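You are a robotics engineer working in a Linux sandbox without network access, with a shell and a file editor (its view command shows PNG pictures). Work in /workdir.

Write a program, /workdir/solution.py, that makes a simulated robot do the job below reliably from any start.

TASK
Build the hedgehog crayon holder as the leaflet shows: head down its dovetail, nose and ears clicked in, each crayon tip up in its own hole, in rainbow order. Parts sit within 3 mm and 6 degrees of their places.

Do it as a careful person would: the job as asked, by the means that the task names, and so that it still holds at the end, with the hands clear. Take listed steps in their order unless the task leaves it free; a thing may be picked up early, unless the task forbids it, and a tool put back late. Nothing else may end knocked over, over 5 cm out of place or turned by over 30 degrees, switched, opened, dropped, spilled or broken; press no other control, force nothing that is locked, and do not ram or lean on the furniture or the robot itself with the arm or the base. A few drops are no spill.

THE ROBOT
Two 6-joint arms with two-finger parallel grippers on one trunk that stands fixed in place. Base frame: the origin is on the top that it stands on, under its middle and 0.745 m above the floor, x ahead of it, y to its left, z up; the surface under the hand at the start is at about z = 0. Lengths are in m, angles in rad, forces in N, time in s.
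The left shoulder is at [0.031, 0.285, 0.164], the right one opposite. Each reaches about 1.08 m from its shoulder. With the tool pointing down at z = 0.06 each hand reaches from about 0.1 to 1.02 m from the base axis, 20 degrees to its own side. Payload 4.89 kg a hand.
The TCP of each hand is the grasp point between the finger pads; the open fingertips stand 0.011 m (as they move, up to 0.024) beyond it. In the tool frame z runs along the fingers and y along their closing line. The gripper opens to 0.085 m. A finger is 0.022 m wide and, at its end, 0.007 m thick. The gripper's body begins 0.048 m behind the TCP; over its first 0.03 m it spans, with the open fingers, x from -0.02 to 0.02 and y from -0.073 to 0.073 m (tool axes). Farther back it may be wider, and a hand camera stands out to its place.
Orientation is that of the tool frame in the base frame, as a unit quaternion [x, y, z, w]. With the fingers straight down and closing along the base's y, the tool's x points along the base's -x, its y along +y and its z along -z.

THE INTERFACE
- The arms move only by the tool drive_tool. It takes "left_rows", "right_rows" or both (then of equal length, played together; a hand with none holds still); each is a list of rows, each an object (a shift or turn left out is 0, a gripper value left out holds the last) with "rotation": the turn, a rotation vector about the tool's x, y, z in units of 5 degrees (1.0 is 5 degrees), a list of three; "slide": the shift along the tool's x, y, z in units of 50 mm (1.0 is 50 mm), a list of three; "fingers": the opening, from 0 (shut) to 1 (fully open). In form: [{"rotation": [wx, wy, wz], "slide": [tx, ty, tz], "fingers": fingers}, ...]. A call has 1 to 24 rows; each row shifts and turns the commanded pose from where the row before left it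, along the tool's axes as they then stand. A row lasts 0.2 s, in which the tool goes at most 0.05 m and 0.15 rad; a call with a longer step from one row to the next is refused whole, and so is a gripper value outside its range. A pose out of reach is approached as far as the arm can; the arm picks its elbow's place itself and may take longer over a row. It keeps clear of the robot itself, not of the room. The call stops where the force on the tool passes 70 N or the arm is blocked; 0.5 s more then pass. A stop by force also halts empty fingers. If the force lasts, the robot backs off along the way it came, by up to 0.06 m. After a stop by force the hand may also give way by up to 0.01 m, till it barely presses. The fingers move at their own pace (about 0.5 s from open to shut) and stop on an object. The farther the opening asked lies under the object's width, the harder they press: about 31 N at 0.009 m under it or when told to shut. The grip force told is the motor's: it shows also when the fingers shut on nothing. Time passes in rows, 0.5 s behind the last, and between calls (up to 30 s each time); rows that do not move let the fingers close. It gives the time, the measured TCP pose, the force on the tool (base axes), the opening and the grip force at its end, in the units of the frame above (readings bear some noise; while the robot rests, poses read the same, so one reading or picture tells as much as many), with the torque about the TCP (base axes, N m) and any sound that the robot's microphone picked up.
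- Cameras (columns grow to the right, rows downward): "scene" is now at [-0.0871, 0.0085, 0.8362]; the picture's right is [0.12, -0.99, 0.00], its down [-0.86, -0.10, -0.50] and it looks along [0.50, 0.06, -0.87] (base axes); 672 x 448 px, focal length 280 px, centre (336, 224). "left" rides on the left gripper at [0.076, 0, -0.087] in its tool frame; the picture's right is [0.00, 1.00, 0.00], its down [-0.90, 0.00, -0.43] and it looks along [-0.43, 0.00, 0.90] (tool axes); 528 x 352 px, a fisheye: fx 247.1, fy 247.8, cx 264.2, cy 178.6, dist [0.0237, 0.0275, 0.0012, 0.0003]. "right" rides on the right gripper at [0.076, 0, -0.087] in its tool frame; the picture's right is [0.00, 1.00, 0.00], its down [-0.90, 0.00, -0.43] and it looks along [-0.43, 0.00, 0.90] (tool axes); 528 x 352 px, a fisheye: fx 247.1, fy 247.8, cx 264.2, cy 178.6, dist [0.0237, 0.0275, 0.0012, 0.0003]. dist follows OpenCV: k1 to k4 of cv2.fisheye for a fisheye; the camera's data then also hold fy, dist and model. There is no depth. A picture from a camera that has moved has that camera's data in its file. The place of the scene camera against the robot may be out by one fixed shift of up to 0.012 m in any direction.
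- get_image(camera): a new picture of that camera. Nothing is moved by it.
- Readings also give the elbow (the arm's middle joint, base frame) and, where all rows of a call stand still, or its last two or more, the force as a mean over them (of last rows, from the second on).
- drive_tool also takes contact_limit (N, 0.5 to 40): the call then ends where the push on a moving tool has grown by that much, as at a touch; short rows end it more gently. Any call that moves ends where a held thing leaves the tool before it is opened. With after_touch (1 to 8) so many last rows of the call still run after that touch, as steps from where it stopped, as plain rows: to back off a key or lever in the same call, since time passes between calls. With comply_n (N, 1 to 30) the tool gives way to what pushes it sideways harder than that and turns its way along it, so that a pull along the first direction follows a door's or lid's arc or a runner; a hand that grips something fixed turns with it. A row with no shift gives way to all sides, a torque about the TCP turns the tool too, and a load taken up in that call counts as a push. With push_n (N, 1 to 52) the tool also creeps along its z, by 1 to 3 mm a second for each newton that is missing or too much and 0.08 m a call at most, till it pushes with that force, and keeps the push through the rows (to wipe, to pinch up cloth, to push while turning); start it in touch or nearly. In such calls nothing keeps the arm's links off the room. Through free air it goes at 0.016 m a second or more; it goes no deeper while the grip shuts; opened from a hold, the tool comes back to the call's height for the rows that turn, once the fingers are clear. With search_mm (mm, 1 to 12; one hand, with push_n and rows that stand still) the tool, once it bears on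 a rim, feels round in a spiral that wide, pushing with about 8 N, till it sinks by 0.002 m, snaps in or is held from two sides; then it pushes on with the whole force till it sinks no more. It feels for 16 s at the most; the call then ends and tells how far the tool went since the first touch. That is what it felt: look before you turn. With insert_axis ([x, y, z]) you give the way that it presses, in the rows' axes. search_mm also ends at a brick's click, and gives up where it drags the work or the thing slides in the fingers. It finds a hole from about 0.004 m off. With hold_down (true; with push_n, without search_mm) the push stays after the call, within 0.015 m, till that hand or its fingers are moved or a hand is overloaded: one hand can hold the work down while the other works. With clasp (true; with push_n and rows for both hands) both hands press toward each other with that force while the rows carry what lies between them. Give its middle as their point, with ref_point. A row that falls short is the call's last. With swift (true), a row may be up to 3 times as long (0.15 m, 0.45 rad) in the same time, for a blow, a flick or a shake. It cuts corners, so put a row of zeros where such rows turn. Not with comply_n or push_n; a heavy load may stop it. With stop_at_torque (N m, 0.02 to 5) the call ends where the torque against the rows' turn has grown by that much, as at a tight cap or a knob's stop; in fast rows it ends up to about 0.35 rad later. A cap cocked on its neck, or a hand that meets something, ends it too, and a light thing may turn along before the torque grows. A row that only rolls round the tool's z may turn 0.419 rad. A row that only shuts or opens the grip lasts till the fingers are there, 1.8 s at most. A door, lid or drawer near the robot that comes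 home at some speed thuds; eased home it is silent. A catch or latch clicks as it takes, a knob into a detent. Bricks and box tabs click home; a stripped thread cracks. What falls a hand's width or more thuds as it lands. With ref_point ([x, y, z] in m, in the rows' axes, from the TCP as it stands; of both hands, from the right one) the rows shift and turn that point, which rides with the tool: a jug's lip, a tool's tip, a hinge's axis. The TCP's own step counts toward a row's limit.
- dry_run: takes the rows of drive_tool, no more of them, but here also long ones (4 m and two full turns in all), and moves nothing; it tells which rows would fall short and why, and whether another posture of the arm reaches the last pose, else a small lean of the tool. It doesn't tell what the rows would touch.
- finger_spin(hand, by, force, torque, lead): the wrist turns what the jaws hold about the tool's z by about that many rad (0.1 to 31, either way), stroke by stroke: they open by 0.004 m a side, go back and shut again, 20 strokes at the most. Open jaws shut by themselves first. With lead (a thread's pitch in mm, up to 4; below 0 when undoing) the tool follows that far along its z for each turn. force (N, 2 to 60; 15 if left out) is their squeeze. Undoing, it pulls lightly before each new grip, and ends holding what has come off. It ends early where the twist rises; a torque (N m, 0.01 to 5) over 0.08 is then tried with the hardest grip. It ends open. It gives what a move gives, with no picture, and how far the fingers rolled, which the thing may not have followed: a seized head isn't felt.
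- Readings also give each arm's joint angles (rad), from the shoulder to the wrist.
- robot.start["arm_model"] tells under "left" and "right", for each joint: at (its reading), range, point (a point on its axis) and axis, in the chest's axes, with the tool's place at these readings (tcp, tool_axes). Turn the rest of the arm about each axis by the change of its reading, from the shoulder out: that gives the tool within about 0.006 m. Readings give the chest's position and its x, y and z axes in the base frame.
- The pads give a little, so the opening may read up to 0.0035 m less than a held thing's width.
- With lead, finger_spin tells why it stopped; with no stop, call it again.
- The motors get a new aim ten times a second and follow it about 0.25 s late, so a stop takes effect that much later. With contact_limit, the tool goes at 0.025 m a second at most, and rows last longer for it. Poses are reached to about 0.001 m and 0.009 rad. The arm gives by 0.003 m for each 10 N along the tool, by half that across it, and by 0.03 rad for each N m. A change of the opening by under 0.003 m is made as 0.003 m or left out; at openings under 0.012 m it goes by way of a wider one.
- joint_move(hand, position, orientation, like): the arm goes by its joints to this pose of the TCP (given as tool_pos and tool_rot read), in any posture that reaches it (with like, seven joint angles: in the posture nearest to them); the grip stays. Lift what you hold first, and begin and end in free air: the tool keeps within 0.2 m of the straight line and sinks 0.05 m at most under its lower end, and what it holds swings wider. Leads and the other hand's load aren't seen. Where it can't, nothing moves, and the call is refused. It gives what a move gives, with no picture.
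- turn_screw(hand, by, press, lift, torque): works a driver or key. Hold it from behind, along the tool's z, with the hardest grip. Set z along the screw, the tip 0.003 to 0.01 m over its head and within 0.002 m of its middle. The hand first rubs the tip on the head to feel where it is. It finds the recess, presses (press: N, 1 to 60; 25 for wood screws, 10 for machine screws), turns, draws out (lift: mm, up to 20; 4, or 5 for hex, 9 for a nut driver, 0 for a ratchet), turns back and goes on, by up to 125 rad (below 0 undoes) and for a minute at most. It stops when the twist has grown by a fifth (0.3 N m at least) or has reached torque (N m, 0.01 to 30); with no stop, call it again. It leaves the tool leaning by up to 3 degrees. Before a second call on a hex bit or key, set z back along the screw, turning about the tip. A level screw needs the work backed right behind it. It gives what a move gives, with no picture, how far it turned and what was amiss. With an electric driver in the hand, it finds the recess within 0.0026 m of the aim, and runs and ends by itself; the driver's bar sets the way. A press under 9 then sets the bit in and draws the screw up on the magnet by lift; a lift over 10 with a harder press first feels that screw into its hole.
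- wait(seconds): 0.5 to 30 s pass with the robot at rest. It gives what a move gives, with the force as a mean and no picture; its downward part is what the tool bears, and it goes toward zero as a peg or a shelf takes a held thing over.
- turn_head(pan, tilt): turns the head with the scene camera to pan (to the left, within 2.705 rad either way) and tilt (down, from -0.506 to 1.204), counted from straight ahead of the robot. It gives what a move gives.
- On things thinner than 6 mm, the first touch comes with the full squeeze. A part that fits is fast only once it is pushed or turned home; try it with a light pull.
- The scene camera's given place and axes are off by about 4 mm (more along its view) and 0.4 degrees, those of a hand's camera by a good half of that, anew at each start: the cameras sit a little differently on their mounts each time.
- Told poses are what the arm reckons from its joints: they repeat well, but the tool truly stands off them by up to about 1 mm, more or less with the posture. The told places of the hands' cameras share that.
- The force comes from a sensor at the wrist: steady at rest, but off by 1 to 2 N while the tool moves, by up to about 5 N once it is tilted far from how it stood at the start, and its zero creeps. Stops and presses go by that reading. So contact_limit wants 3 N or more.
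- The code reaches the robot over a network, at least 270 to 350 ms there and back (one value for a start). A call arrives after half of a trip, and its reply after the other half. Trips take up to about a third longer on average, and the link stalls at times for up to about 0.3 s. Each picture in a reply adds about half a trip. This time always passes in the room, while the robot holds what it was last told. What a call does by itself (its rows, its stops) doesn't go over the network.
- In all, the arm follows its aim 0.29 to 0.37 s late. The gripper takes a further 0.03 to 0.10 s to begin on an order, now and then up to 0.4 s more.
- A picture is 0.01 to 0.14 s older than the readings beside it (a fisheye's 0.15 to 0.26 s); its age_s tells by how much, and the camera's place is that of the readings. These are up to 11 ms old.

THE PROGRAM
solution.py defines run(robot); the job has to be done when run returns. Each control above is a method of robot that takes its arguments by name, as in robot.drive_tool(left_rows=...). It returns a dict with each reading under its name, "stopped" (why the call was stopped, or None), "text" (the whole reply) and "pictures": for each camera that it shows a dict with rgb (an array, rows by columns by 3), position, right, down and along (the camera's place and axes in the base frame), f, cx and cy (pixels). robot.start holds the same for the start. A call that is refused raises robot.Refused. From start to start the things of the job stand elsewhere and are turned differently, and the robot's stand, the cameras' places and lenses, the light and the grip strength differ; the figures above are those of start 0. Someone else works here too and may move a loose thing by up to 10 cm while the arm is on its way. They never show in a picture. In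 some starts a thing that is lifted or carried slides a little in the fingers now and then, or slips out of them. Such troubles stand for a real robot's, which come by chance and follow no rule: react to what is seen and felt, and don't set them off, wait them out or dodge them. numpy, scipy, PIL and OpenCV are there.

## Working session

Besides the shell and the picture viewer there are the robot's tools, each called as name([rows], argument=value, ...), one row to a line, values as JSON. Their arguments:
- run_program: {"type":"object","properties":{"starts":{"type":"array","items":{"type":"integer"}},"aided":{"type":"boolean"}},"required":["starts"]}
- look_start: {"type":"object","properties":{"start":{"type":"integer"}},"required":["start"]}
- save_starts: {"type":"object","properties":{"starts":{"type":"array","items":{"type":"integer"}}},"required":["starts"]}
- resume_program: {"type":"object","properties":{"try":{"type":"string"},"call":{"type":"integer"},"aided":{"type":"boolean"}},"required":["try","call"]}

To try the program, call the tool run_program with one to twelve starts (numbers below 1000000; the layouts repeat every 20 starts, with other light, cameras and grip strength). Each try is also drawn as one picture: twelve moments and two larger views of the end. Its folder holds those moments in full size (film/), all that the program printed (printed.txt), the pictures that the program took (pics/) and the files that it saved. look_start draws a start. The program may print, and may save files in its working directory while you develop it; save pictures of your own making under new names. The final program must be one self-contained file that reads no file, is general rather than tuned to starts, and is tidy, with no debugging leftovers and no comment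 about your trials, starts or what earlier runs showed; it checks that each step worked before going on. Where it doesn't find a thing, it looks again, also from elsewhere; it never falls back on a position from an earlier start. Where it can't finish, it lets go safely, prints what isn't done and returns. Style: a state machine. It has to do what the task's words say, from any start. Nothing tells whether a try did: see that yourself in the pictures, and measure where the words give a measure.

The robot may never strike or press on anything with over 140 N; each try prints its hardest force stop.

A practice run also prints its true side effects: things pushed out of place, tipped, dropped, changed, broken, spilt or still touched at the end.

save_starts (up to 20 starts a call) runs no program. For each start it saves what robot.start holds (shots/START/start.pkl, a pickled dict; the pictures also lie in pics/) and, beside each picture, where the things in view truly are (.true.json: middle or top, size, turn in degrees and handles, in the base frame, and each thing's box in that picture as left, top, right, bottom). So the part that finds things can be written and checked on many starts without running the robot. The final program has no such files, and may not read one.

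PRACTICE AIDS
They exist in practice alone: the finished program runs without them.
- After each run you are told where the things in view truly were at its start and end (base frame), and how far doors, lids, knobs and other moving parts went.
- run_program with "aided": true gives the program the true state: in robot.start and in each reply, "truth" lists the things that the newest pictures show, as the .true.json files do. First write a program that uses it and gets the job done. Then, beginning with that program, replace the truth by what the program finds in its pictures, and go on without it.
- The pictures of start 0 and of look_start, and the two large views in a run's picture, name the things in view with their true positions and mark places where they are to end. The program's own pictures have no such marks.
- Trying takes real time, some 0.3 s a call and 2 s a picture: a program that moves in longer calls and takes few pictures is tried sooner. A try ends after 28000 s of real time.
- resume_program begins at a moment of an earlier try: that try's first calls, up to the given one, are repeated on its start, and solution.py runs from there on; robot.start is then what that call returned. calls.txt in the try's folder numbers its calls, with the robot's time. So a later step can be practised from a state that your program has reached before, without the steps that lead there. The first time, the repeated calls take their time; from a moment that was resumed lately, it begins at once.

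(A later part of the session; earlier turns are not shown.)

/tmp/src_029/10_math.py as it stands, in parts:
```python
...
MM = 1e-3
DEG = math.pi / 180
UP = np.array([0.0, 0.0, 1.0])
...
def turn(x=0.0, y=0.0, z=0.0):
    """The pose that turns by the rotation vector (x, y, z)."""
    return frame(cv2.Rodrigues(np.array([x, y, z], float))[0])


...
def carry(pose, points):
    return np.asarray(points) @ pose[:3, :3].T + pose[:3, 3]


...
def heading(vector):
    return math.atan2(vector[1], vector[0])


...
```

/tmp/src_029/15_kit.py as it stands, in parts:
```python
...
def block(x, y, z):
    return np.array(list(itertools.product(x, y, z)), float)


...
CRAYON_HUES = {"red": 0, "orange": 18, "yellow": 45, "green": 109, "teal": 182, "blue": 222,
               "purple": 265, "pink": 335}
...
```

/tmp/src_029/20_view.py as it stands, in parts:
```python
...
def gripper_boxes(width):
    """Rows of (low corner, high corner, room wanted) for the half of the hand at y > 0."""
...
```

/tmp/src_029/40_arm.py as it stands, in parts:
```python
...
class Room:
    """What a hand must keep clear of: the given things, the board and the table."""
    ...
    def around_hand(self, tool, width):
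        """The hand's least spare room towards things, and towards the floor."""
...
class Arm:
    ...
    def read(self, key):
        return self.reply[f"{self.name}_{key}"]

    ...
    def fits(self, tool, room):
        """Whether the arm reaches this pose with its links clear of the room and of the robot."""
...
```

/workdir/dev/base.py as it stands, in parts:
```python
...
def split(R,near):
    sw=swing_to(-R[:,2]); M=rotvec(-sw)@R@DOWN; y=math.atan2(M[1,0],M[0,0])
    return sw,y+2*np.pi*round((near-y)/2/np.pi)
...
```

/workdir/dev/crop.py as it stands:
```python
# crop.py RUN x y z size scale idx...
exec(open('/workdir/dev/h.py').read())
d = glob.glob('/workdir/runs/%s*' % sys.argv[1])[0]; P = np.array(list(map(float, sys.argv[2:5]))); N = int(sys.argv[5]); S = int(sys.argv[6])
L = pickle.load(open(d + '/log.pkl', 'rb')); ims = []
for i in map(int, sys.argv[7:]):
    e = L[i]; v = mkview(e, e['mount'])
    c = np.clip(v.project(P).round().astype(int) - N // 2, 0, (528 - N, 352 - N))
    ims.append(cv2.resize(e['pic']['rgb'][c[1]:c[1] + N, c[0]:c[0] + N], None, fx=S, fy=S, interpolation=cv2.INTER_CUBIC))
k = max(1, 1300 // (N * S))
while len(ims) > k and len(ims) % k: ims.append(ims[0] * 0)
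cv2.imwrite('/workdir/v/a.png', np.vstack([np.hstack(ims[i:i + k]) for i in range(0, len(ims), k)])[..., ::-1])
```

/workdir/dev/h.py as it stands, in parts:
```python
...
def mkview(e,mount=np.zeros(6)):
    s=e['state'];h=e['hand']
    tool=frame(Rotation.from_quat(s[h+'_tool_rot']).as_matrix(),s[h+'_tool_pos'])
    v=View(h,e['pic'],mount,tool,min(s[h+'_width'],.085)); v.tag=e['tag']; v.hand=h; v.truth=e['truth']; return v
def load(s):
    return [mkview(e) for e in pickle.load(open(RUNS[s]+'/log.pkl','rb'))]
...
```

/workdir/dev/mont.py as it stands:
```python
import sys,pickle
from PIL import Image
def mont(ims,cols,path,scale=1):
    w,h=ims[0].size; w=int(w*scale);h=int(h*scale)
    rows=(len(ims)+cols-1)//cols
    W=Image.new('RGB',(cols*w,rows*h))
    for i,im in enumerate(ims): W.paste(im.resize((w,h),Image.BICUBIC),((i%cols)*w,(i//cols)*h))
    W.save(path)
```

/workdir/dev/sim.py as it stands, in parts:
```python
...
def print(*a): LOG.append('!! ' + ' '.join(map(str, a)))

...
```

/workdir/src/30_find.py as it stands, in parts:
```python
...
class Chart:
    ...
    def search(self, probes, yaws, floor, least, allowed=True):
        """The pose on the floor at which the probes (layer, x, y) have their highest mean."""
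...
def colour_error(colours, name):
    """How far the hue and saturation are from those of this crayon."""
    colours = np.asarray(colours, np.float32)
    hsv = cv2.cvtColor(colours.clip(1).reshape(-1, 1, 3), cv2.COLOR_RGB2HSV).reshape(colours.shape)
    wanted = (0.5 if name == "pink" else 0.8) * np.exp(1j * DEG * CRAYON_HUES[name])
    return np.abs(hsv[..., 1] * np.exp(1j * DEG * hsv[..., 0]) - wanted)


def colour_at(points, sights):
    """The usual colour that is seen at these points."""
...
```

```bash
cd /workdir && cat > dev/s2.py <<'EOF'
# drop-test summary: only parts with troubles
import sys, glob, re
n = {}
for d in sorted(glob.glob('/workdir/runs/%s*' % sys.argv[1])):
    print('==', d.split('/')[-1]); line = ''; t = 0; tr = 0
    for l in open(d + '/dbg.txt'):
        l = l.rstrip(); w = l.split()
        if l.startswith('--'):
            s = w[1]; t = w[-1]
            if s == 'accept':
                if tr: print('  ok', ' '.join(w[2:-3]), '|' + line) if tr > 1 or len(sys.argv) > 2 else print('  ok', ' '.join(w[2:-3]))
                line = ''; tr = 0
            elif s in ('set_aside', 'put_back', 'review', 'make_room', 'nudge'): line += ' ' + s.upper()[:5] + ('(%s)' % w[2] if s in ('set_aside', 'nudge') else '')
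            elif s in ('verify', 'line_up', 'inspect', 'take', 'press'): line += ' ' + s[0]
            elif s == 'survey': line += ' S'
        elif l.startswith('GAVE'): print('  FAIL', w[2], '|' + line); line = ''; tr = 0
        elif l.startswith('DROP'): line += ' ' + l[:4]; tr += 1
        elif l.startswith('!!') and 'test drop' not in l: line += ' <%s@%s>' % (re.sub(r'the |it is |it ', '', l[3:])[:42], t); tr += 1
        elif l.startswith(('Trace', '  File')) or 'Error' in l: line += ' ' + l[:120]
EOF
python dev/s2.py 030 | cut -c1-700
```

```text
== 030_start60
  FAIL nose | i t l DROP S i <nose: not seen where was expected@#141> S i <nose: not seen where was expected@#174> S i <nose: not seen where was expected@#210> S i t <nose: left hand was stopped: stopped in ro@#304> S i t <nose: fingers did not close on as planned@#391> S i t SET_A(nose)
  ok right ear
  ok pink
  ok blue
  ok green
  ok yellow
  FAIL orange | t l DROP S i <orange: not seen where was expected@#1445> S i <orange: not seen where was expected@#1526> S i <orange: not seen where was expected@#1563> S i t SET_A(orange) <orange: there is no free spot to lay down@#1667> PUT_B S i t SET_A(orange) <orange: there is no free spot to lay down@#1761> PUT_B S i <orange: not seen where was expected@#1839>
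  ok red
== 030_start61
  ok head | S i t SET_A(left) DROP S i t l DROP S i t SET_A(head) i t SET_A(head) i t l v
  ok right ear
  ok teal
== 030_start62
  ok head
  ok nose
  ok right ear
  ok pink
  ok blue | t l DROP S i <blue: blue is not seen where was expected@#518> S i <blue: has been moved@#562> S i <blue: blue is not seen where was expected@#605> S i t l v
  ok teal
  ok red
  ok orange
== 030_start63
  ok head | S i t SET_A(right) DROP S i t l DROP S i t l v
  ok left ear
  ok pink | t l DROP S i MAKE_ NUDGE(pink) <pink: there is no room to take hold of it@#473> S i MAKE_ NUDGE(pink) S i MAKE_ NUDGE(pink) S i MAKE_ NUDGE(pink) S i MAKE_ NUDGE(pink) S i t l v
  ok purple
  ok blue | t l DROP S i MAKE_ t l DROP S i MAKE_ <green: green is not seen where was expecte@#997> S i t SET_A(blue) i t l v p v
  FAIL teal | t l DROP S i MAKE_ NUDGE(teal) <teal: there is no room to take hold of it@#1198> S i MAKE_ NUDGE(teal) <teal: there is no room to take hold of it@#1236> S i MAKE_ NUDGE(teal) <teal: there is no room to take hold of it@#1274> S i MAKE_ NUDGE(teal) <teal: there is no room to take hold of it@#1355> S i MAKE_ i MAKE_ NUDGE(teal) <teal: there is no room to take hold of it@#1445> S i MAKE_ NUDGE(teal) <teal: there is no room to take hold of it@#1526>
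  ok yellow | t l DROP S i t <yellow: fingers met something on way down@#1680> S i t SET_A(yellow) i t SET_A(yellow) i t l v p v
  FAIL orange | t l DROP S i MAKE_ NUDGE(orange) <orange: there is no room to take hold of i@#1864> S i MAKE_ NUDGE(orange) <orange: there is no room to take hold of i@#1903> S i MAKE_ NUDGE(orange) <orange: there is no room to take hold of i@#1940> S i MAKE_ NUDGE(orange) <orange: there is no room to take hold of i@#2025> S i MAKE_ NUDGE(orange) <orange: there is no room to take hold of i@#2107> S i MAKE_ NUDGE(orange) <orange: there is no room to take hold of i@#2188>
  ok red
== 030_start64
  ok head
  ok nose
  ok right ear
  FAIL purple | t l DROP S i MAKE_ t l DROP S i MAKE_ t SET_A(red) MAKE_ NUDGE(purple) <purple: there is no room to take hold of i@#513> S i MAKE_ NUDGE(purple) <purple: there is no room to take hold of i@#554> S i MAKE_ NUDGE(purple) <purple: there is no room to take hold of i@#593> S i MAKE_ NUDGE(purple) <purple: there is no room to take hold of i@#674> S i MAKE_ NUDGE(purple) <purple: there is no room to take hold of i@#754> S i MAKE_ NUDGE(purple) <purple: there is no room to take hold of i@#835>
  ok teal
  ok orange | t l DROP S t <orange: fingers did not close on as planne@#1028> S <orange: not found@#1105> S <orange: orange is not seen where was expec@#1136> S i t l v
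  FAIL red | <red: not found@#1245> S <red: not found@#1318> S i <red: there is no free place to look from@#1389>
== 030_start65
  ok head | S i <head: not seen where was expected@#65> S i t l DROP S i t SET_A(head) i t SET_A(head) i t l v
  ok nose
  ok pink
  ok purple
  ok green
== 030_start66
  ok head | S i t SET_A(right) <right ear: slipped out of fingers@#79> S i <head: not seen where was expected@#112> S i t l p v
  ok nose
  ok left ear
  ok pink
  ok purple
  ok orange
  ok red
== 030_start67
  ok head
  ok nose
  ok right ear | i t SET_A(right) DROP S i <right ear: not seen where was expected@#376> S i t <right ear: fingers met something on way do@#421> S i t SET_A(right) i t l p v
  ok purple
  ok blue
  ok red
== 030_start68
  ok nose
  ok left ear
  ok right ear
  ok blue
  ok red
== 030_start69
  ok head | S i t l DROP S i <head: not seen where was expected@#104> S i <head: not seen where was expected@#140> S i <head: head is not seen where was expected@#190> S i t <head: fingers met something on way down@#276> S i t SET_A(head) i t l p v
  ok nose
  ok left ear | i MAKE_ i MAKE_ MAKE_ NUDGE(right) <right ear: there is no room to take hold o@#528> S i MAKE_ i t <left ear: fingers met something on way dow@#575> S i MAKE_ i MAKE_ t <right ear: fingers did not close on as pla@#625> S i t SET_A(left) DROP S i t SET_A(left) i t l p v
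  ok right ear
  ok blue
  ok green | t l DROP S <green: not found@#1160> S <green: not found@#1231> S <green: not found@#1302> S i t SET_A(green) i t l v
  ok yellow
```

```bash
cd /workdir && awk '/DROP nose/{f=1} /GAVE UP/{f=0} f' runs/030_start60/dbg.txt | grep -v -E "as was asked|^-- (choose|plan|recover)|match (body|board)" | awk '/pic/{p=p" "$2; next} {if(p)print "  pics"p; p=""; print}' | cut -c1-170 | head -120
```

```text
DROP nose [0.326 0.227 0.093]
!! nose: test drop
-- survey nose left 283 #114
  pics 28 29 30 31 32 33 34 35
  knob [0.481 0.176 0.016] 0.85 red 0.59
  knob [0.31  0.118 0.016] 0.85 red 0.42
  knob [0.311 0.379 0.01 ] 0.90 red 0.22
  knob [0.15  0.325 0.007] 0.39 red 0.23
  knob [ 0.098 -0.377  0.007] 0.70 red 0.02
-- inspect nose right 328 #141
  pics 36 37
!! nose: it is not seen where it was expected
-- survey nose right 364 #147
  pics 38 39 40 41 42 43 44 45
  knob [0.481 0.176 0.016] 0.89 red 0.66
  knob [0.31  0.118 0.016] 0.87 red 0.44
  knob [0.311 0.379 0.009] 0.88 red 0.25
  knob [0.149 0.324 0.007] 0.43 red 0.32
  knob [0.274 0.471 0.007] 0.43 red 0.22
  knob [0.06  0.448 0.007] 0.54 red 0.13
  knob [0.046 0.409 0.007] 0.49 red 0.07
  knob [ 0.098 -0.377  0.007] 0.76 red -0.04
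-- inspect nose left 409 #174
  pics 46 47
!! nose: it is not seen where it was expected
-- survey nose right 463 #184
  pics 48 49 50 51 52 53 54 55
  knob [0.481 0.176 0.016] 0.88 red 0.63
  knob [0.31  0.118 0.016] 0.88 red 0.41
  knob [0.311 0.379 0.009] 0.88 red 0.29
  knob [0.149 0.324 0.007] 0.42 red 0.30
  knob [0.275 0.471 0.007] 0.41 red 0.22
  knob [0.06  0.445 0.007] 0.52 red 0.23
  knob [0.06  0.454 0.007] 0.43 red 0.10
  knob [0.046 0.41  0.007] 0.52 red 0.27
  knob [ 0.098 -0.377  0.007] 0.84 red 0.01
-- inspect nose left 507 #210
  pics 56 57
!! nose: it is not seen where it was expected
-- survey nose right 554 #219
  pics 58 59 60 61 62 63 64 65
  knob [0.31  0.118 0.016] 0.86 red 0.39
  knob [0.481 0.178 0.016] 0.86 red 0.50
  knob [0.311 0.379 0.01 ] 0.88 red 0.21
  pics 66 67 68 69 70 71 72 73 74 75 76 77 78 79
  knob [0.481 0.178 0.016] 0.89 red 0.62
  knob [0.31  0.118 0.016] 0.89 red 0.41
  knob [0.312 0.38  0.009] 0.90 red 0.12
-- inspect nose right 683 #291
  pics 80 81
  knob [0.311 0.378 0.01 ] 0.90 red 0.07
  settle 0.86 0.73 True [-0.88  0.   -0.47] [314.2 376.   10.1]
  settled nose [314.5 375.2  10.6] yaw 109.3 err [-0.5 -0.8  0.6] T -139.0 115
-- approach nose left 733 #303
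  pics 82
  match nose 0.87  [313.6 375.2   9.5] yaw 110.4 err [-1.4 -0.8 -0.5] T -139.0 115
-- take nose left 733 #304
   >> 307 stops so far: 1, the hardest at 70 N
   >> 307 stopped in row 1 (left hand): the force on the tool passed its limit at 70 N (the readings are from after the stop); the commanded pose is now the mea
!! nose: the left hand was stopped: stopped in row 1 (left hand): the force on the tool passed its limit at 70 N (the readings are from after the stop); the commanded pos
   >> 308 stops so far: 1, the hardest at 70 N
   >> 309 stops so far: 1, the hardest at 70 N
-- survey nose left 744 #309
   >> 311 stops so far: 1, the hardest at 70 N
   >> 312 stops so far: 1, the hardest at 70 N
  pics 83
   >> 315 stops so far: 1, the hardest at 70 N
  pics 84
   >> 318 stops so far: 1, the hardest at 70 N
  pics 85
   >> 321 stops so far: 1, the hardest at 70 N
  pics 86
   >> 324 stops so far: 1, the hardest at 70 N
   >> 326 stops so far: 1, the hardest at 70 N
  pics 87
   >> 329 stops so far: 1, the hardest at 70 N
  pics 88
   >> 332 stops so far: 1, the hardest at 70 N
  pics 89
   >> 335 stops so far: 1, the hardest at 70 N
  pics 90
  knob [0.481 0.176 0.016] 0.88 red 0.52
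  knob [0.31  0.116 0.016] 0.86 red 0.40
  knob [0.311 0.378 0.01 ] 0.89 red 0.17
   >> 338 stops so far: 1, the hardest at 70 N
  pics 91
   >> 341 stops so far: 1, the hardest at 70 N
  pics 92
   >> 344 stops so far: 1, the hardest at 70 N
  pics 93
   >> 347 stops so far: 1, the hardest at 70 N
  pics 94
   >> 350 stops so far: 1, the hardest at 70 N
  pics 95
   >> 353 stops so far: 1, the hardest at 70 N
  pics 96
   >> 356 stops so far: 1, the hardest at 70 N
  pics 97
   >> 359 stops so far: 1, the hardest at 70 N
   >> 360 stops so far: 1, the hardest at 70 N
   >> 362 stops so far: 1, the hardest at 70 N
  pics 98
   >> 365 stops so far: 1, the hardest at 70 N
  pics 99
   >> 368 stops so far: 1, the hardest at 70 N
  pics 100
   >> 371 stops so far: 1, the hardest at 70 N
  pics 101
   >> 374 stops so far: 1, the hardest at 70 N
  pics 102
   >> 377 stops so far: 1, the hardest at 70 N
  pics 103
   >> 380 stops so far: 1, the hardest at 70 N
  pics 104
  knob [0.481 0.176 0.016] 0.90 red 0.61
  knob [0.31  0.116 0.016] 0.91 red 0.41
  knob [0.311 0.378 0.01 ] 0.90 red 0.10
-- inspect nose left 874 #381
   >> 383 stops so far: 1, the hardest at 70 N
  pics 105
```

```bash
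cd /workdir && python dev/crop.py 030_start60 0.313 0.376 0.01 100 3 29 80 81 82 105 106 107 108; grep -E "^30[4-9]" runs/030_start60/calls.txt | cut -c1-400;  awk '/pic 105/{f=1} /GAVE UP/{exit} f' runs/030_start60/dbg.txt | grep -v -E "stops so far|as was asked|^-- (choose|plan|recover)|match (body|board)|  pic|knob" | cut -c1-150
```

```text
304 733.2 s get_image
305 737.3 s drive_tool
306 738.7 s drive_tool
307 739.9 s drive_tool
308 741.9 s drive_tool
309 743.7 s drive_tool
  settle 0.88 0.74 True [-0.88  0.   -0.47] [312.3 374.4  10.1]
  settled nose [312.3 373.5  10.6] yaw 93.0 err [-0.7 -0.5  0.6] T -139.0 117
-- approach nose left 914 #390
  match nose 0.88  [312.  373.5  10.6] yaw 92.3 err [-1.  -0.5  0.6] T -139.0 117
-- take nose left 914 #391
  width 0.0 err [ 0.98 -0.71 -4.63]
!! nose: the fingers did not close on it as planned
-- survey nose left 925 #396
-- inspect nose left 1054 #468
  settle 0.76 0.71 True [-0.8  0.  -0.6] [310.8 374.5  10.1]
  settled nose [312.  372.8   7.2] yaw 115.3 err [ 0.  -0.2 -2.8] T -135.0 115
-- approach nose left 1093 #476
  match nose 0.91  [311.2 372.5   7.2] yaw 109.4 err [-0.8 -0.5 -2.8] T -135.0 115
-- take nose left 1093 #477
  width 14.7 err [-0.87  0.38  0.38]
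-- set_aside nose left 1102 #481
  lay [1 0 0] (1, 0, 0) [0.398 0.228 0.016]
```

View /workdir/v/a.png

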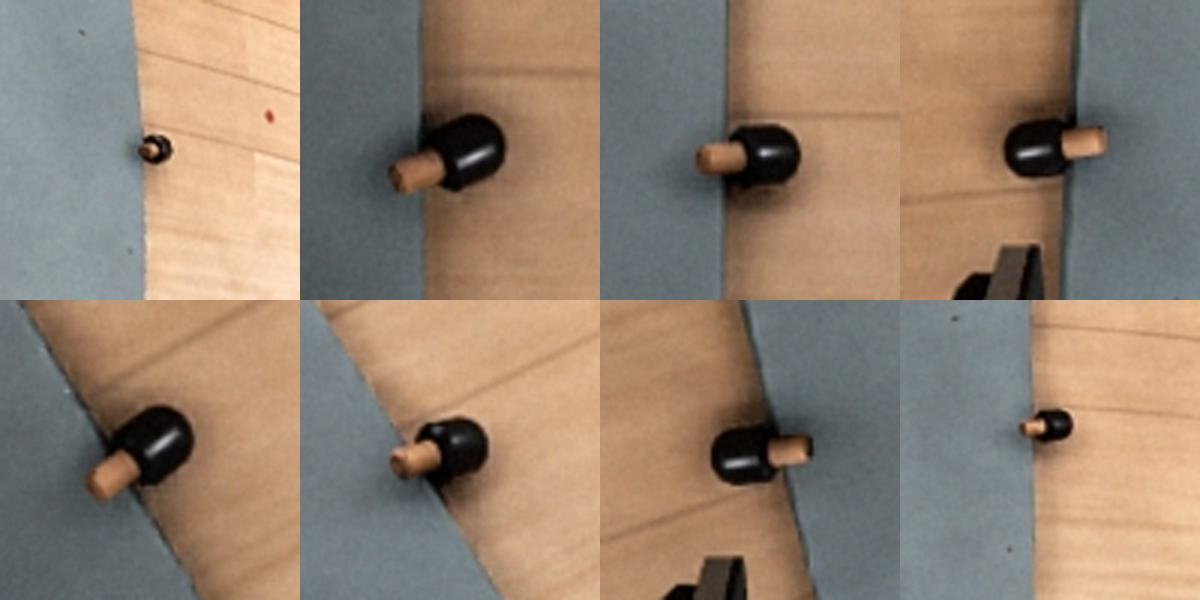

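```bash
cd /workdir && cat > dev/o18.py <<'EOF'
exec(open('/workdir/dev/h.py').read())
run = sys.argv[1]
S = [pickle.loads(s) for s in pickle.load(open('runs/%s/snaps.pkl' % run, 'rb'))]
for c in map(int, sys.argv[2:]):
    s = [s for s in S if s['call'] == c and s['state'] == 'take'][0]
    P = s['things'][s['part']]['pose']; B = s['things']['board']['pose']; h = s['hold']
    tool = P @ turn(z=s['job']['spin']) @ h['pose']
    print('call', c, 'board', B[:3, 3] / MM, heading(B[:3, 0]) / DEG, 'open', h['opening'], 'fitting', s['job']['fitting'])
    print(' part axis', P[:3, 2], P[:3, 3] / MM, 'tool z', tool[:3, 2], 'y', tool[:3, 1])
    for w in (h['opening'], h['width'], 0):
        b = gripper_boxes(w)[0]
        for side in (1, -1): print('  w %.0f' % (w / MM), ' '.join(str((p / MM).round(1)) for p in carry(tool, block((b[0], b[3]), (side * b[1], side * b[4]), (b[5],)))))
        print('   ', Room([], B).around_hand(tool, w))
EOF
python dev/o18.py 030_start60 304 391 477
```

```text
call 304 board [344.64   0.91   9.  ] 0.10723415753698187 open 0.033 fitting False
 part axis [-0.3   0.81 -0.5 ] [314.36 373.16  10.72] tool z [-0.04 -0.38 -0.92] y [ 0.1  -0.92  0.38]
  w 33 [302.4 359.7  18.4] [303.1 352.8  21.2] [324.2 361.4  16.8] [325.  354.5  19.6]
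  w 33 [299.  390.1   6. ] [298.3 397.    3.1] [320.9 391.8   4.4] [320.1 398.7   1.6]
    (0.013031658658457214, 0.0015678676667627775)
  w 14 [301.4 368.   13.8] [302.1 361.1  16.7] [323.2 369.8  12.3] [324.  362.9  15.1]
  w 14 [300.  380.9   8.6] [299.2 387.8   5.8] [321.8 382.7   7. ] [321.1 389.6   4.2]
    (0.0038855946611953034, 0.004194431078430892)
  w 0 [300.7 374.6  11.5] [301.4 367.7  14.3] [322.5 376.3   9.9] [323.3 369.4  12.7]
  w 0 [300.7 374.6  11.5] [299.9 381.5   8.6] [322.5 376.3   9.9] [321.8 383.3   7.1]
    (0.002519003272168228, 0.00370772325152547)
call 391 board [344.74  -0.39   9.  ] 0.17743464641635126 open 0.033 fitting False
 part axis [-0.04  0.88 -0.48] [312.1  371.27  11.79] tool z [-0.14 -0.32 -0.94] y [-0.19 -0.92  0.35]
  w 33 [296.5 361.8  19. ] [295.1 354.9  21.5] [317.9 356.9  17.5] [316.5 350.   20.1]
  w 33 [302.6 392.1   7.5] [304.  399.    4.9] [324.1 387.3   6.1] [325.4 394.2   3.5]
    (0.013197863258933096, 0.0034936471288397504)
  w 14 [298.1 370.2  14.7] [296.7 363.3  17.3] [319.5 365.3  13.3] [318.1 358.4  15.9]
  w 14 [300.7 383.1   9.9] [302.1 390.    7.3] [322.1 378.2   8.4] [323.5 385.1   5.8]
    (0.0055508066818578256, 0.005823328861958063)
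  w 0 [299.5 376.7  12.5] [298.1 369.8  15.1] [320.9 371.9  11.1] [319.5 365.   13.7]
  w 0 [299.5 376.7  12.5] [300.9 383.6   9.9] [320.9 371.9  11.1] [322.3 378.7   8.5]
    (0.0024136667626580015, 0.00468087180718035)
call 477 board [344.42  -1.21   9.  ] 0.2358746238650705 open 0.026000000000000002 fitting False
 part axis [-0.33  0.94  0.  ] [311.99 370.1    7.2 ] tool z [-0.12 -0.63 -0.77] y [-0.98  0.18  0.  ]
  w 26 [299.6 382.9   2.5] [292.3 384.3   2.5] [296.5 366.3  16.6] [289.2 367.7  16.6]
  w 26 [325.2 378.1   2.5] [332.6 376.8   2.5] [322.1 361.6  16.6] [329.5 360.2  16.6]
    (-0.00029472053084746846, 0.0024825716988796757)
  w 14 [305.5 381.5   2.1] [298.1 382.9   2.1] [302.4 364.9  16.3] [295.  366.3  16.3]
  w 14 [319.2 378.9   2.1] [326.6 377.6   2.1] [316.2 362.4  16.3] [323.5 361.   16.3]
    (-4.934374174217493e-06, 0.002129336293448067)
  w 0 [312.4 380.4   2.3] [305.  381.8   2.3] [309.3 363.8  16.5] [301.9 365.2  16.5]
  w 0 [312.4 380.4   2.3] [319.8 379.    2.3] [309.3 363.8  16.5] [316.7 362.5  16.5]
    (0.0010022672219101164, 0.0023256729987850312)
```

```bash
cd /workdir && cat > dev/o19.py <<'EOF'
import glob, re, pickle, numpy as np
R = {}
for d in sorted(glob.glob('/workdir/runs/02[5-9]*') + glob.glob('/workdir/runs/03*')):
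    try: L = pickle.load(open(d + '/log.pkl', 'rb'))
    except Exception: continue
    pics = []
    for l in open(d + '/dbg.txt'):
        w = l.split()
        if l.startswith('--'): st = w[1]
        elif l.startswith('   pic'): pics.append(int(w[1]))
        elif l.startswith('  knob'):
            m = re.search(r'\[(.*)\] (\S+) red (\S+)', l); p = np.array(m[1].split(), float); s, r = float(m[2]), float(m[3])
            if s < .55: continue
            T = [t for i in pics[-(2 if st == 'inspect' else 22):] for t in L[i]['truth'] or [] if np.linalg.norm(np.array(t['centre']) - p) < .016 and ('nose' in t['name'] or ' ear' in t['name'])]
            k = T[-1]['name'][9:] if T else 'none'
            R.setdefault((k, st == 'inspect', p[2] < .013), []).append((r, s, d[-10:], p))
for k, v in sorted(R.items()):
    print(k, len(v), 'red', np.quantile([x[0] for x in v], (0, .02, .1, .5, .9, .98, 1)).round(2), 'score', np.quantile([x[1] for x in v], (0, .1, .5, 1)).round(2))
    if k[0] == 'none': print('    ', sorted({(round(x[3][0], 2), round(x[3][1], 2), round(x[1], 1)) for x in v}))
EOF
python dev/o19.py | sed 's/np.float64//g; s/np.True_/T/; s/np.False_/F/'
```

```text
Traceback (most recent call last):
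  File "/workdir/dev/o19.py", line 12, in <module>
    m = re.search(r'\[(.*)\] (\S+) red (\S+)', l); p = np.array(m[1].split(), float); s, r = float(m[2]), float(m[3])
                                                                ~^^^
TypeError: 'NoneType' object is not subscriptable
```

```bash
cd /workdir && sed -i "s/elif l.startswith('  knob'):/elif l.startswith('  knob') and ' red ' in l:/" dev/o19.py && python dev/o19.py | sed 's/np.float64//g; s/np.True_/T/; s/np.False_/F/'
```

```text
Traceback (most recent call last):
  File "/workdir/dev/o19.py", line 12, in <module>
    m = re.search(r'\[(.*)\] (\S+) red (\S+)', l); p = np.array(m[1].split(), float); s, r = float(m[2]), float(m[3])
                                                                ~^^^
TypeError: 'NoneType' object is not subscriptable
```

```bash
cd /workdir && grep -h "^  knob" runs/025_start2*/dbg.txt | head -2; sed -i "s/ and ' red ' in l:/ and re.search(r'\\\\] \\\\S+ red ', l):/" dev/o19.py && python dev/o19.py | sed 's/np.float64//g; s/np.True_/T/; s/np.False_/F/'
```

```text
  knob [0.261 0.281 0.016] 0.39 0.87 red -0.04
  knob [ 0.451 -0.005  0.011] 0.37 0.82 red 0.39
('ear', False, F) 149 red [0.33 0.34 0.4  0.54 0.62 0.67 0.7 ] score [0.64 0.76 0.86 0.92]
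('ear', False, T) 38 red [0.43 0.44 0.48 0.56 0.61 0.67 0.68] score [0.72 0.76 0.87 0.92]
('ear', True, F) 93 red [0.28 0.35 0.41 0.53 0.64 0.67 0.68] score [0.66 0.74 0.82 0.92]
('ear', True, T) 14 red [0.5  0.51 0.53 0.62 0.67 0.69 0.7 ] score [0.66 0.69 0.8  0.88]
('none', False, T) 3 red [-0.04 -0.04 -0.03  0.01  0.02  0.02  0.02] score [0.7  0.71 0.76 0.84]
     [((0.1), (-0.38), 0.7), ((0.1), (-0.38), 0.8)]
('nose', False, F) 97 red [-0.06 -0.03 -0.03  0.02  0.09  0.11  0.13] score [0.65 0.79 0.86 0.93]
('nose', False, T) 9 red [0.07 0.07 0.09 0.17 0.26 0.28 0.29] score [0.86 0.87 0.88 0.9 ]
('nose', True, F) 44 red [-0.06 -0.05 -0.04  0.01  0.07  0.1   0.11] score [0.77 0.8  0.86 0.93]
('nose', True, T) 3 red [0.04 0.04 0.05 0.07 0.13 0.15 0.15] score [0.77 0.79 0.89 0.9 ]
```

```bash
cd /workdir && cat dev/crop.py | head -20; cat dev/o10.py; cat > dev/pp.sh <<'EOF'
#!/bin/bash
# pp.sh RUN fromregex toregex : filtered dbg between two patterns
awk "/$2/{f=1} f&&/$3/{print; exit} f" /workdir/runs/$1*/dbg.txt | grep -v -E "stops so far|as was asked|^-- (choose|plan|recover|survey)|match (body|board)|knob" | awk '/^   pic/{if(!p)p=$2; q=$2; next} {if(p)print "  pics "p"-"q; p=""; print}' | cut -c1-${4:-130}
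EOF
chmod +x dev/pp.sh; dev/pp.sh 030_start63 "DROP teal" "no room"; dev/pp.sh 030_start64 "DROP purple" "no room"; dev/pp.sh 030_start63 "DROP pink" "accept" | grep -E "nudge|pics|settled"
```

```text
# crop.py RUN x y z size scale idx...
exec(open('/workdir/dev/h.py').read())
d = glob.glob('/workdir/runs/%s*' % sys.argv[1])[0]; P = np.array(list(map(float, sys.argv[2:5]))); N = int(sys.argv[5]); S = int(sys.argv[6])
L = pickle.load(open(d + '/log.pkl', 'rb')); ims = []
for i in map(int, sys.argv[7:]):
    e = L[i]; v = mkview(e, e['mount'])
    c = np.clip(v.project(P).round().astype(int) - N // 2, 0, (528 - N, 352 - N))
    ims.append(cv2.resize(e['pic']['rgb'][c[1]:c[1] + N, c[0]:c[0] + N], None, fx=S, fy=S, interpolation=cv2.INTER_CUBIC))
k = max(1, 1300 // (N * S))
while len(ims) > k and len(ims) % k: ims.append(ims[0] * 0)
cv2.imwrite('/workdir/v/a.png', np.vstack([np.hstack(ims[i:i + k]) for i in range(0, len(ims), k)])[..., ::-1])
src = open('/workdir/dev/sim2.py').read().split('from multiprocessing')[0]
exec(src)
shapes = dict(board=RACKS, leaflet=LEAFLET, body=BODY, head=HEAD, nose=PEG); shapes.update({'left ear': PEG, 'right ear': PEG}); shapes.update({k: CRAYON for k in CRAYON_HUES})
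ims = []
for s in eval('list(%s)' % sys.argv[1]):
    o, n, side = toppled(s)
    im = np.full((300, 450, 3), 255, np.uint8)
    P = lambda p: np.c_[(0.45 - p[:, 1]) * 500, (0.7 - p[:, 0]) * 500].astype(np.int32)
    cv2.polylines(im, [P(carry(o['board'], [(-.155, -.37, 0), (.155, -.37, 0), (.155, .37, 0), (-.155, .37, 0)]))], True, (0, 0, 0))
    for k, p in o.items():
        for l in shapes[k].lumps: cv2.polylines(im, [cv2.convexHull(P(carry(p, l)))], True, (0, 0, 255) if k == n else (120, 80, 0))
    cv2.putText(im, str(s), (5, 20), 0, .6, (0, 0, 0)); ims.append(im)
while len(ims) % 3: ims.append(ims[0] * 0)
cv2.imwrite('/workdir/v/a.png', np.vstack([np.hstack(ims[i:i + 3]) for i in range(0, len(ims), 3)]))
DROP teal [ 0.311 -0.06   0.151]
!! teal: test drop
  pics 273-280
  rod [ 0.333 -0.063  0.012] [ 0.7   0.7  -0.12] 0.72
  rod [ 0.246 -0.051  0.012] [-0.    0.01  1.  ] 0.85
-- inspect teal left 2542 #1186
  pics 281-283
  rod [ 0.33  -0.066  0.012] [ 0.74  0.67 -0.01] 0.82
  settle 0.82 0.86 False [-1.    0.   -0.01] [334.9 -61.9  16.4]
  settled teal [335.1 -61.3  16. ] yaw 42.0 err [ 0.1  0.7 -0. ] T -48.0 90
-- make_room teal right 2580 #1198
-- nudge teal right 2580 #1198
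!! teal: there is no room to take hold of it
DROP purple [0.393 0.047 0.136]
!! purple: test drop
  pics 84-91
  rod [ 0.388 -0.059  0.012] [-0.02  1.   -0.05] 0.72
-- inspect purple left 989 #436
  pics 92-94
  rod [ 0.386 -0.062  0.012] [-0.    1.   -0.01] 0.73
  settle 0.73 0.76 True [-1.    0.   -0.03] [388.6 -58.   17.1]
  settled purple [388.1 -57.9  16. ] yaw 90.0 err [ 0.1 -0.9 -0. ] T 180.0 90
-- make_room purple right 1025 #448
-- approach red right 1040 #451
  pics 95-95
  match red 0.90 col 0.05 [ 410.  -102.8   53. ] yaw -92.3 err [-0.  -0.8  0. ] T -90.0 0
-- take red right 1040 #452
  width 13.7 err [ 0.21 -0.22 -0.22]
-- line_up red right 1050 #456
DROP red [ 0.404 -0.086  0.121]
!! red: test drop
  pics 96-103
  rod [ 0.388 -0.062  0.012] [-0.03  1.    0.02] 0.68
-- inspect purple left 1103 #487
  pics 104-106
  rod [ 0.386 -0.062  0.012] [-0.01  1.   -0.01] 0.73
  settle 0.71 0.72 True [-1.    0.   -0.03] [388.5 -58.1  17.2]
  settled purple [388.1 -57.9  16. ] yaw 90.4 err [ 0.1 -0.9 -0. ] T 180.0 90
-- make_room purple right 1138 #499
-- approach red right 1150 #501
  pics 107-107
  match red 0.88 col 0.08 [ 410.7 -102.2   53. ] yaw -129.1 err [ 0.7 -0.2  0. ] T -92.0 0
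-- take red right 1150 #502
  width 13.7 err [ 0.21 -0.3  -0.15]
-- set_aside red right 1159 #506
  lay [1 0 0] (1, 0, 0) [0.405 0.341 0.016]
-- make_room purple right 1179 #513
-- nudge purple right 1179 #513
!! purple: there is no room to take hold of it
  pics 86-93
  pics 94-96
  settled pink [ 490.  -107.7    7. ] yaw -84.7 err [ 0.   0.3 -0. ] T 37.0 90
-- nudge pink right 1040 #473
  pics 97-104
  pics 105-107
  settled pink [ 489.9 -107.6    7. ] yaw -84.9 err [-0.1  0.4 -0. ] T 37.0 90
-- nudge pink right 1142 #513
  nudge [ 0.494 -0.151  0.   ] [-0.019  0.207  0.   ] [ 0.  0. -1.]
  pics 108-115
  pics 116-118
  settled pink [ 489.9 -107.4    7. ] yaw -85.0 err [-0.1  0.6 -0. ] T 37.0 90
-- nudge pink right 1250 #556
  nudge [ 0.493 -0.151  0.   ] [-0.018  0.207  0.   ] [ 0.  0. -1.]
  pics 119-126
  pics 127-140
  pics 141-143
  settled pink [ 493.7 -106.9    7. ] yaw -91.5 err [ 3.7  1.1 -0. ] T 37.0 90
-- nudge pink right 1423 #641
  nudge [ 0.495 -0.063  0.   ] [-0.004 -0.158  0.   ] [ 0. -0. -1.]
  pics 144-151
  pics 152-165
  pics 166-168
  settled pink [ 490.  -107.2    7. ] yaw -85.1 err [-0.   0.8 -0. ] T 37.0 90
-- nudge pink right 1600 #727
  nudge [ 0.486 -0.063  0.   ] [ 0.014 -0.157  0.   ] [ 0.  0. -1.]
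  pics 169-176
  pics 177-190
  pics 191-193
  settled pink [ 500.8 -258.1    7. ] yaw -85.8 err [-0.2 -0.1 -0. ] T 95.0 90
  pics 194-194
  pics 195-196
  pics 197-197
  pics 198-198
```

```bash
cd /workdir && python dev/crop.py 030_start63 0.335 -0.061 0.016 300 1 281 282 283 && cp v/a.png v/1.png && python dev/crop.py 030_start64 0.388 -0.058 0.016 300 1 104 105 106 && cp v/a.png v/2.png && python dev/crop.py 030_start63 0.49 -0.107 0.007 300 1 94 95 96 && cp v/a.png v/3.png && python -c "
import cv2,numpy as np
cv2.imwrite('v/a.png',np.vstack([cv2.imread('v/%d.png'%i) for i in (1,2,3)]))"
```

```text
(no output)
```

View /workdir/v/a.png

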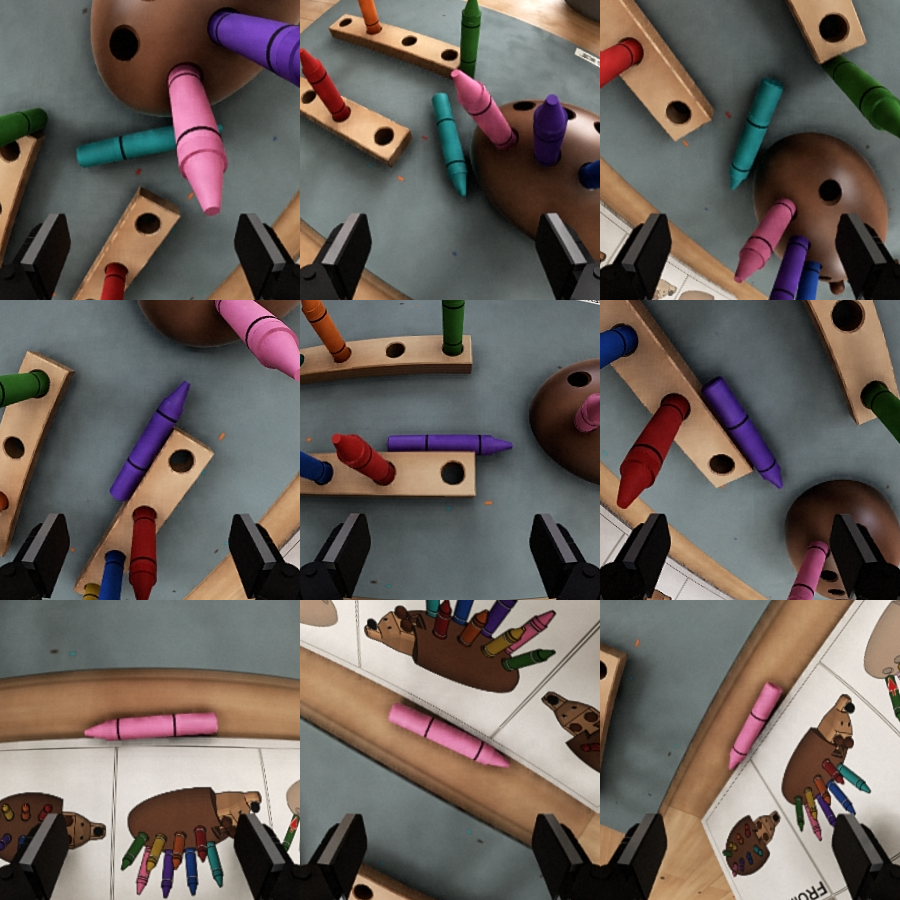

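```bash
cd /workdir && dev/pp.sh 030_start64 "DROP orange" "accept" | head -40; cat > dev/o20.py <<'EOF'
exec(open('/workdir/dev/h.py').read())
def one(d):
    try: L = pickle.load(open(d + '/log.pkl', 'rb')); F = pickle.load(open(d + '/fits.pkl', 'rb'))
    except Exception: return []
    o = []
    for n, name, pose, idx in F:
        if name in CRAYON_HUES and None not in idx:
            T = [t for t in L[idx[0]]['truth'] or [] if t['name'].startswith(name)]
            if not T or np.linalg.norm(T[0]['centre'] - carry(pose, .044 * UP)) > .005: continue
            V = [mkview(L[i], L[i]['mount']) for i in idx]
            c = colour_at(carry(pose, np.outer(np.linspace(0.03, 0.08, 12), UP)), [(v, v.free) for v in V])
            h = cv2.cvtColor(np.float32(c).clip(1).reshape(1, 1, 3), cv2.COLOR_RGB2HSV)[0, 0]
            o.append((name, (h[0] - CRAYON_HUES[name] + 180) % 360 - 180, h[1], min(CRAYON_HUES, key=lambda k: colour_error(c, k))))
    return o
from multiprocessing import Pool
with Pool(2) as p: O = sum(p.map(one, glob.glob('runs/02[569]*') + glob.glob('runs/030*')), [])
for k in CRAYON_HUES:
    v = [o for o in O if o[0] == k]; q = (0, .02, .5, .98, 1)
    print(k, len(v), np.quantile([o[1] for o in v], q).round(0), np.quantile([o[2] for o in v], q).round(2), [o[3] for o in v if o[3] != k])
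EOF
python dev/o20.py
```

```text
DROP orange [ 0.316 -0.09   0.14 ]
!! orange: test drop
  pics 238-245
  rod [ 0.389 -0.059  0.012] [-0.    1.   -0.02] 0.75
-- approach orange right 2448 #1027
  pics 246-246
  match orange 0.28 col 0.24 [307.  -98.8  53. ] yaw 173.2 err [ -4.   31.2 -16. ] T -89.0 0
-- take orange right 2448 #1028
  width 0.0 err [-0.65 -0.21  0.08]
!! orange: the fingers did not close on it as planned
  pics 247-254
  rod [ 0.389 -0.059  0.012] [-0.02  1.   -0.02] 0.70
  rod [0.102 0.365 0.012] [ 0.24 -0.22  0.95] 0.41
  rod [0.421 0.309 0.012] [ 0.51 -0.86 -0.  ] 0.96
  pics 255-268
  rod [ 0.386 -0.059  0.012] [-0.04  1.   -0.04] 0.66
  rod [0.108 0.371 0.012] [ 0.49 -0.18  0.85] 0.42
  rod [0.427 0.304 0.012] [ 0.51 -0.86  0.  ] 0.96
!! orange: it is not found
  pics 269-276
  rod [ 0.389 -0.058  0.012] [-0.02  1.    0.  ] 0.70
  rod [0.425 0.305 0.012] [ 0.51 -0.86 -0.01] 0.98
-- approach orange right 2683 #1136
  pics 277-277
  match orange 0.41 col 0.88 [ 316.6 -111.5   53. ] yaw -60.5 err [  5.6  18.5 -16. ] T -89.0 0
!! orange: the orange is not seen where it was expected
  pics 278-285
  rod [ 0.389 -0.061  0.012] [-0.03  1.   -0.01] 0.70
  rod [0.426 0.305 0.012] [ 0.51 -0.86 -0.01] 0.97
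  pics 286-299
  rod [ 0.388 -0.057  0.012] [-0.03  1.    0.  ] 0.71
  rod [0.426 0.312 0.012] [ 0.51 -0.86  0.  ] 0.97
  rod [ 0.03  -0.477  0.012] [-0.03 -0.88 -0.48] 0.46
-- inspect orange right 2813 #1211
  pics 300-302
  rod [0.426 0.307 0.012] [ 0.51 -0.86  0.  ] 0.96
  settle 0.96 0.91 False [-1.  0.  0.] [425.5 302.8  16.7]
  settled orange [426.2 302.2  16. ] yaw -59.6 err [115.2 432.2 -53. ] T -89.0 0
-- approach orange left 2869 #1226
  pics 303-303
red 170 [-3. -1.  1.  3.  3.] [0.74 0.74 0.85 0.92 0.93] []
orange 162 [-7. -2.  2.  7. 12.] [0.7  0.73 0.83 0.92 0.95] []
yellow 167 [-7. -5.  0.  7. 10.] [0.6  0.62 0.74 0.86 0.88] []
green 184 [-9. -8.  1. 11. 13.] [0.48 0.52 0.6  0.76 0.8 ] []
teal 178 [-17. -10.  -1.   8.  10.] [0.62 0.65 0.78 0.87 0.91] []
blue 199 [-4. -3. -1.  6. 16.] [0.71 0.72 0.82 0.89 0.92] []
purple 170 [-16. -10.  -2.   5.   6.] [0.62 0.64 0.7  0.83 0.9 ] []
pink 185 [-25. -16.  -0.  10.  13.] [0.32 0.36 0.49 0.63 0.69] ['red']
```

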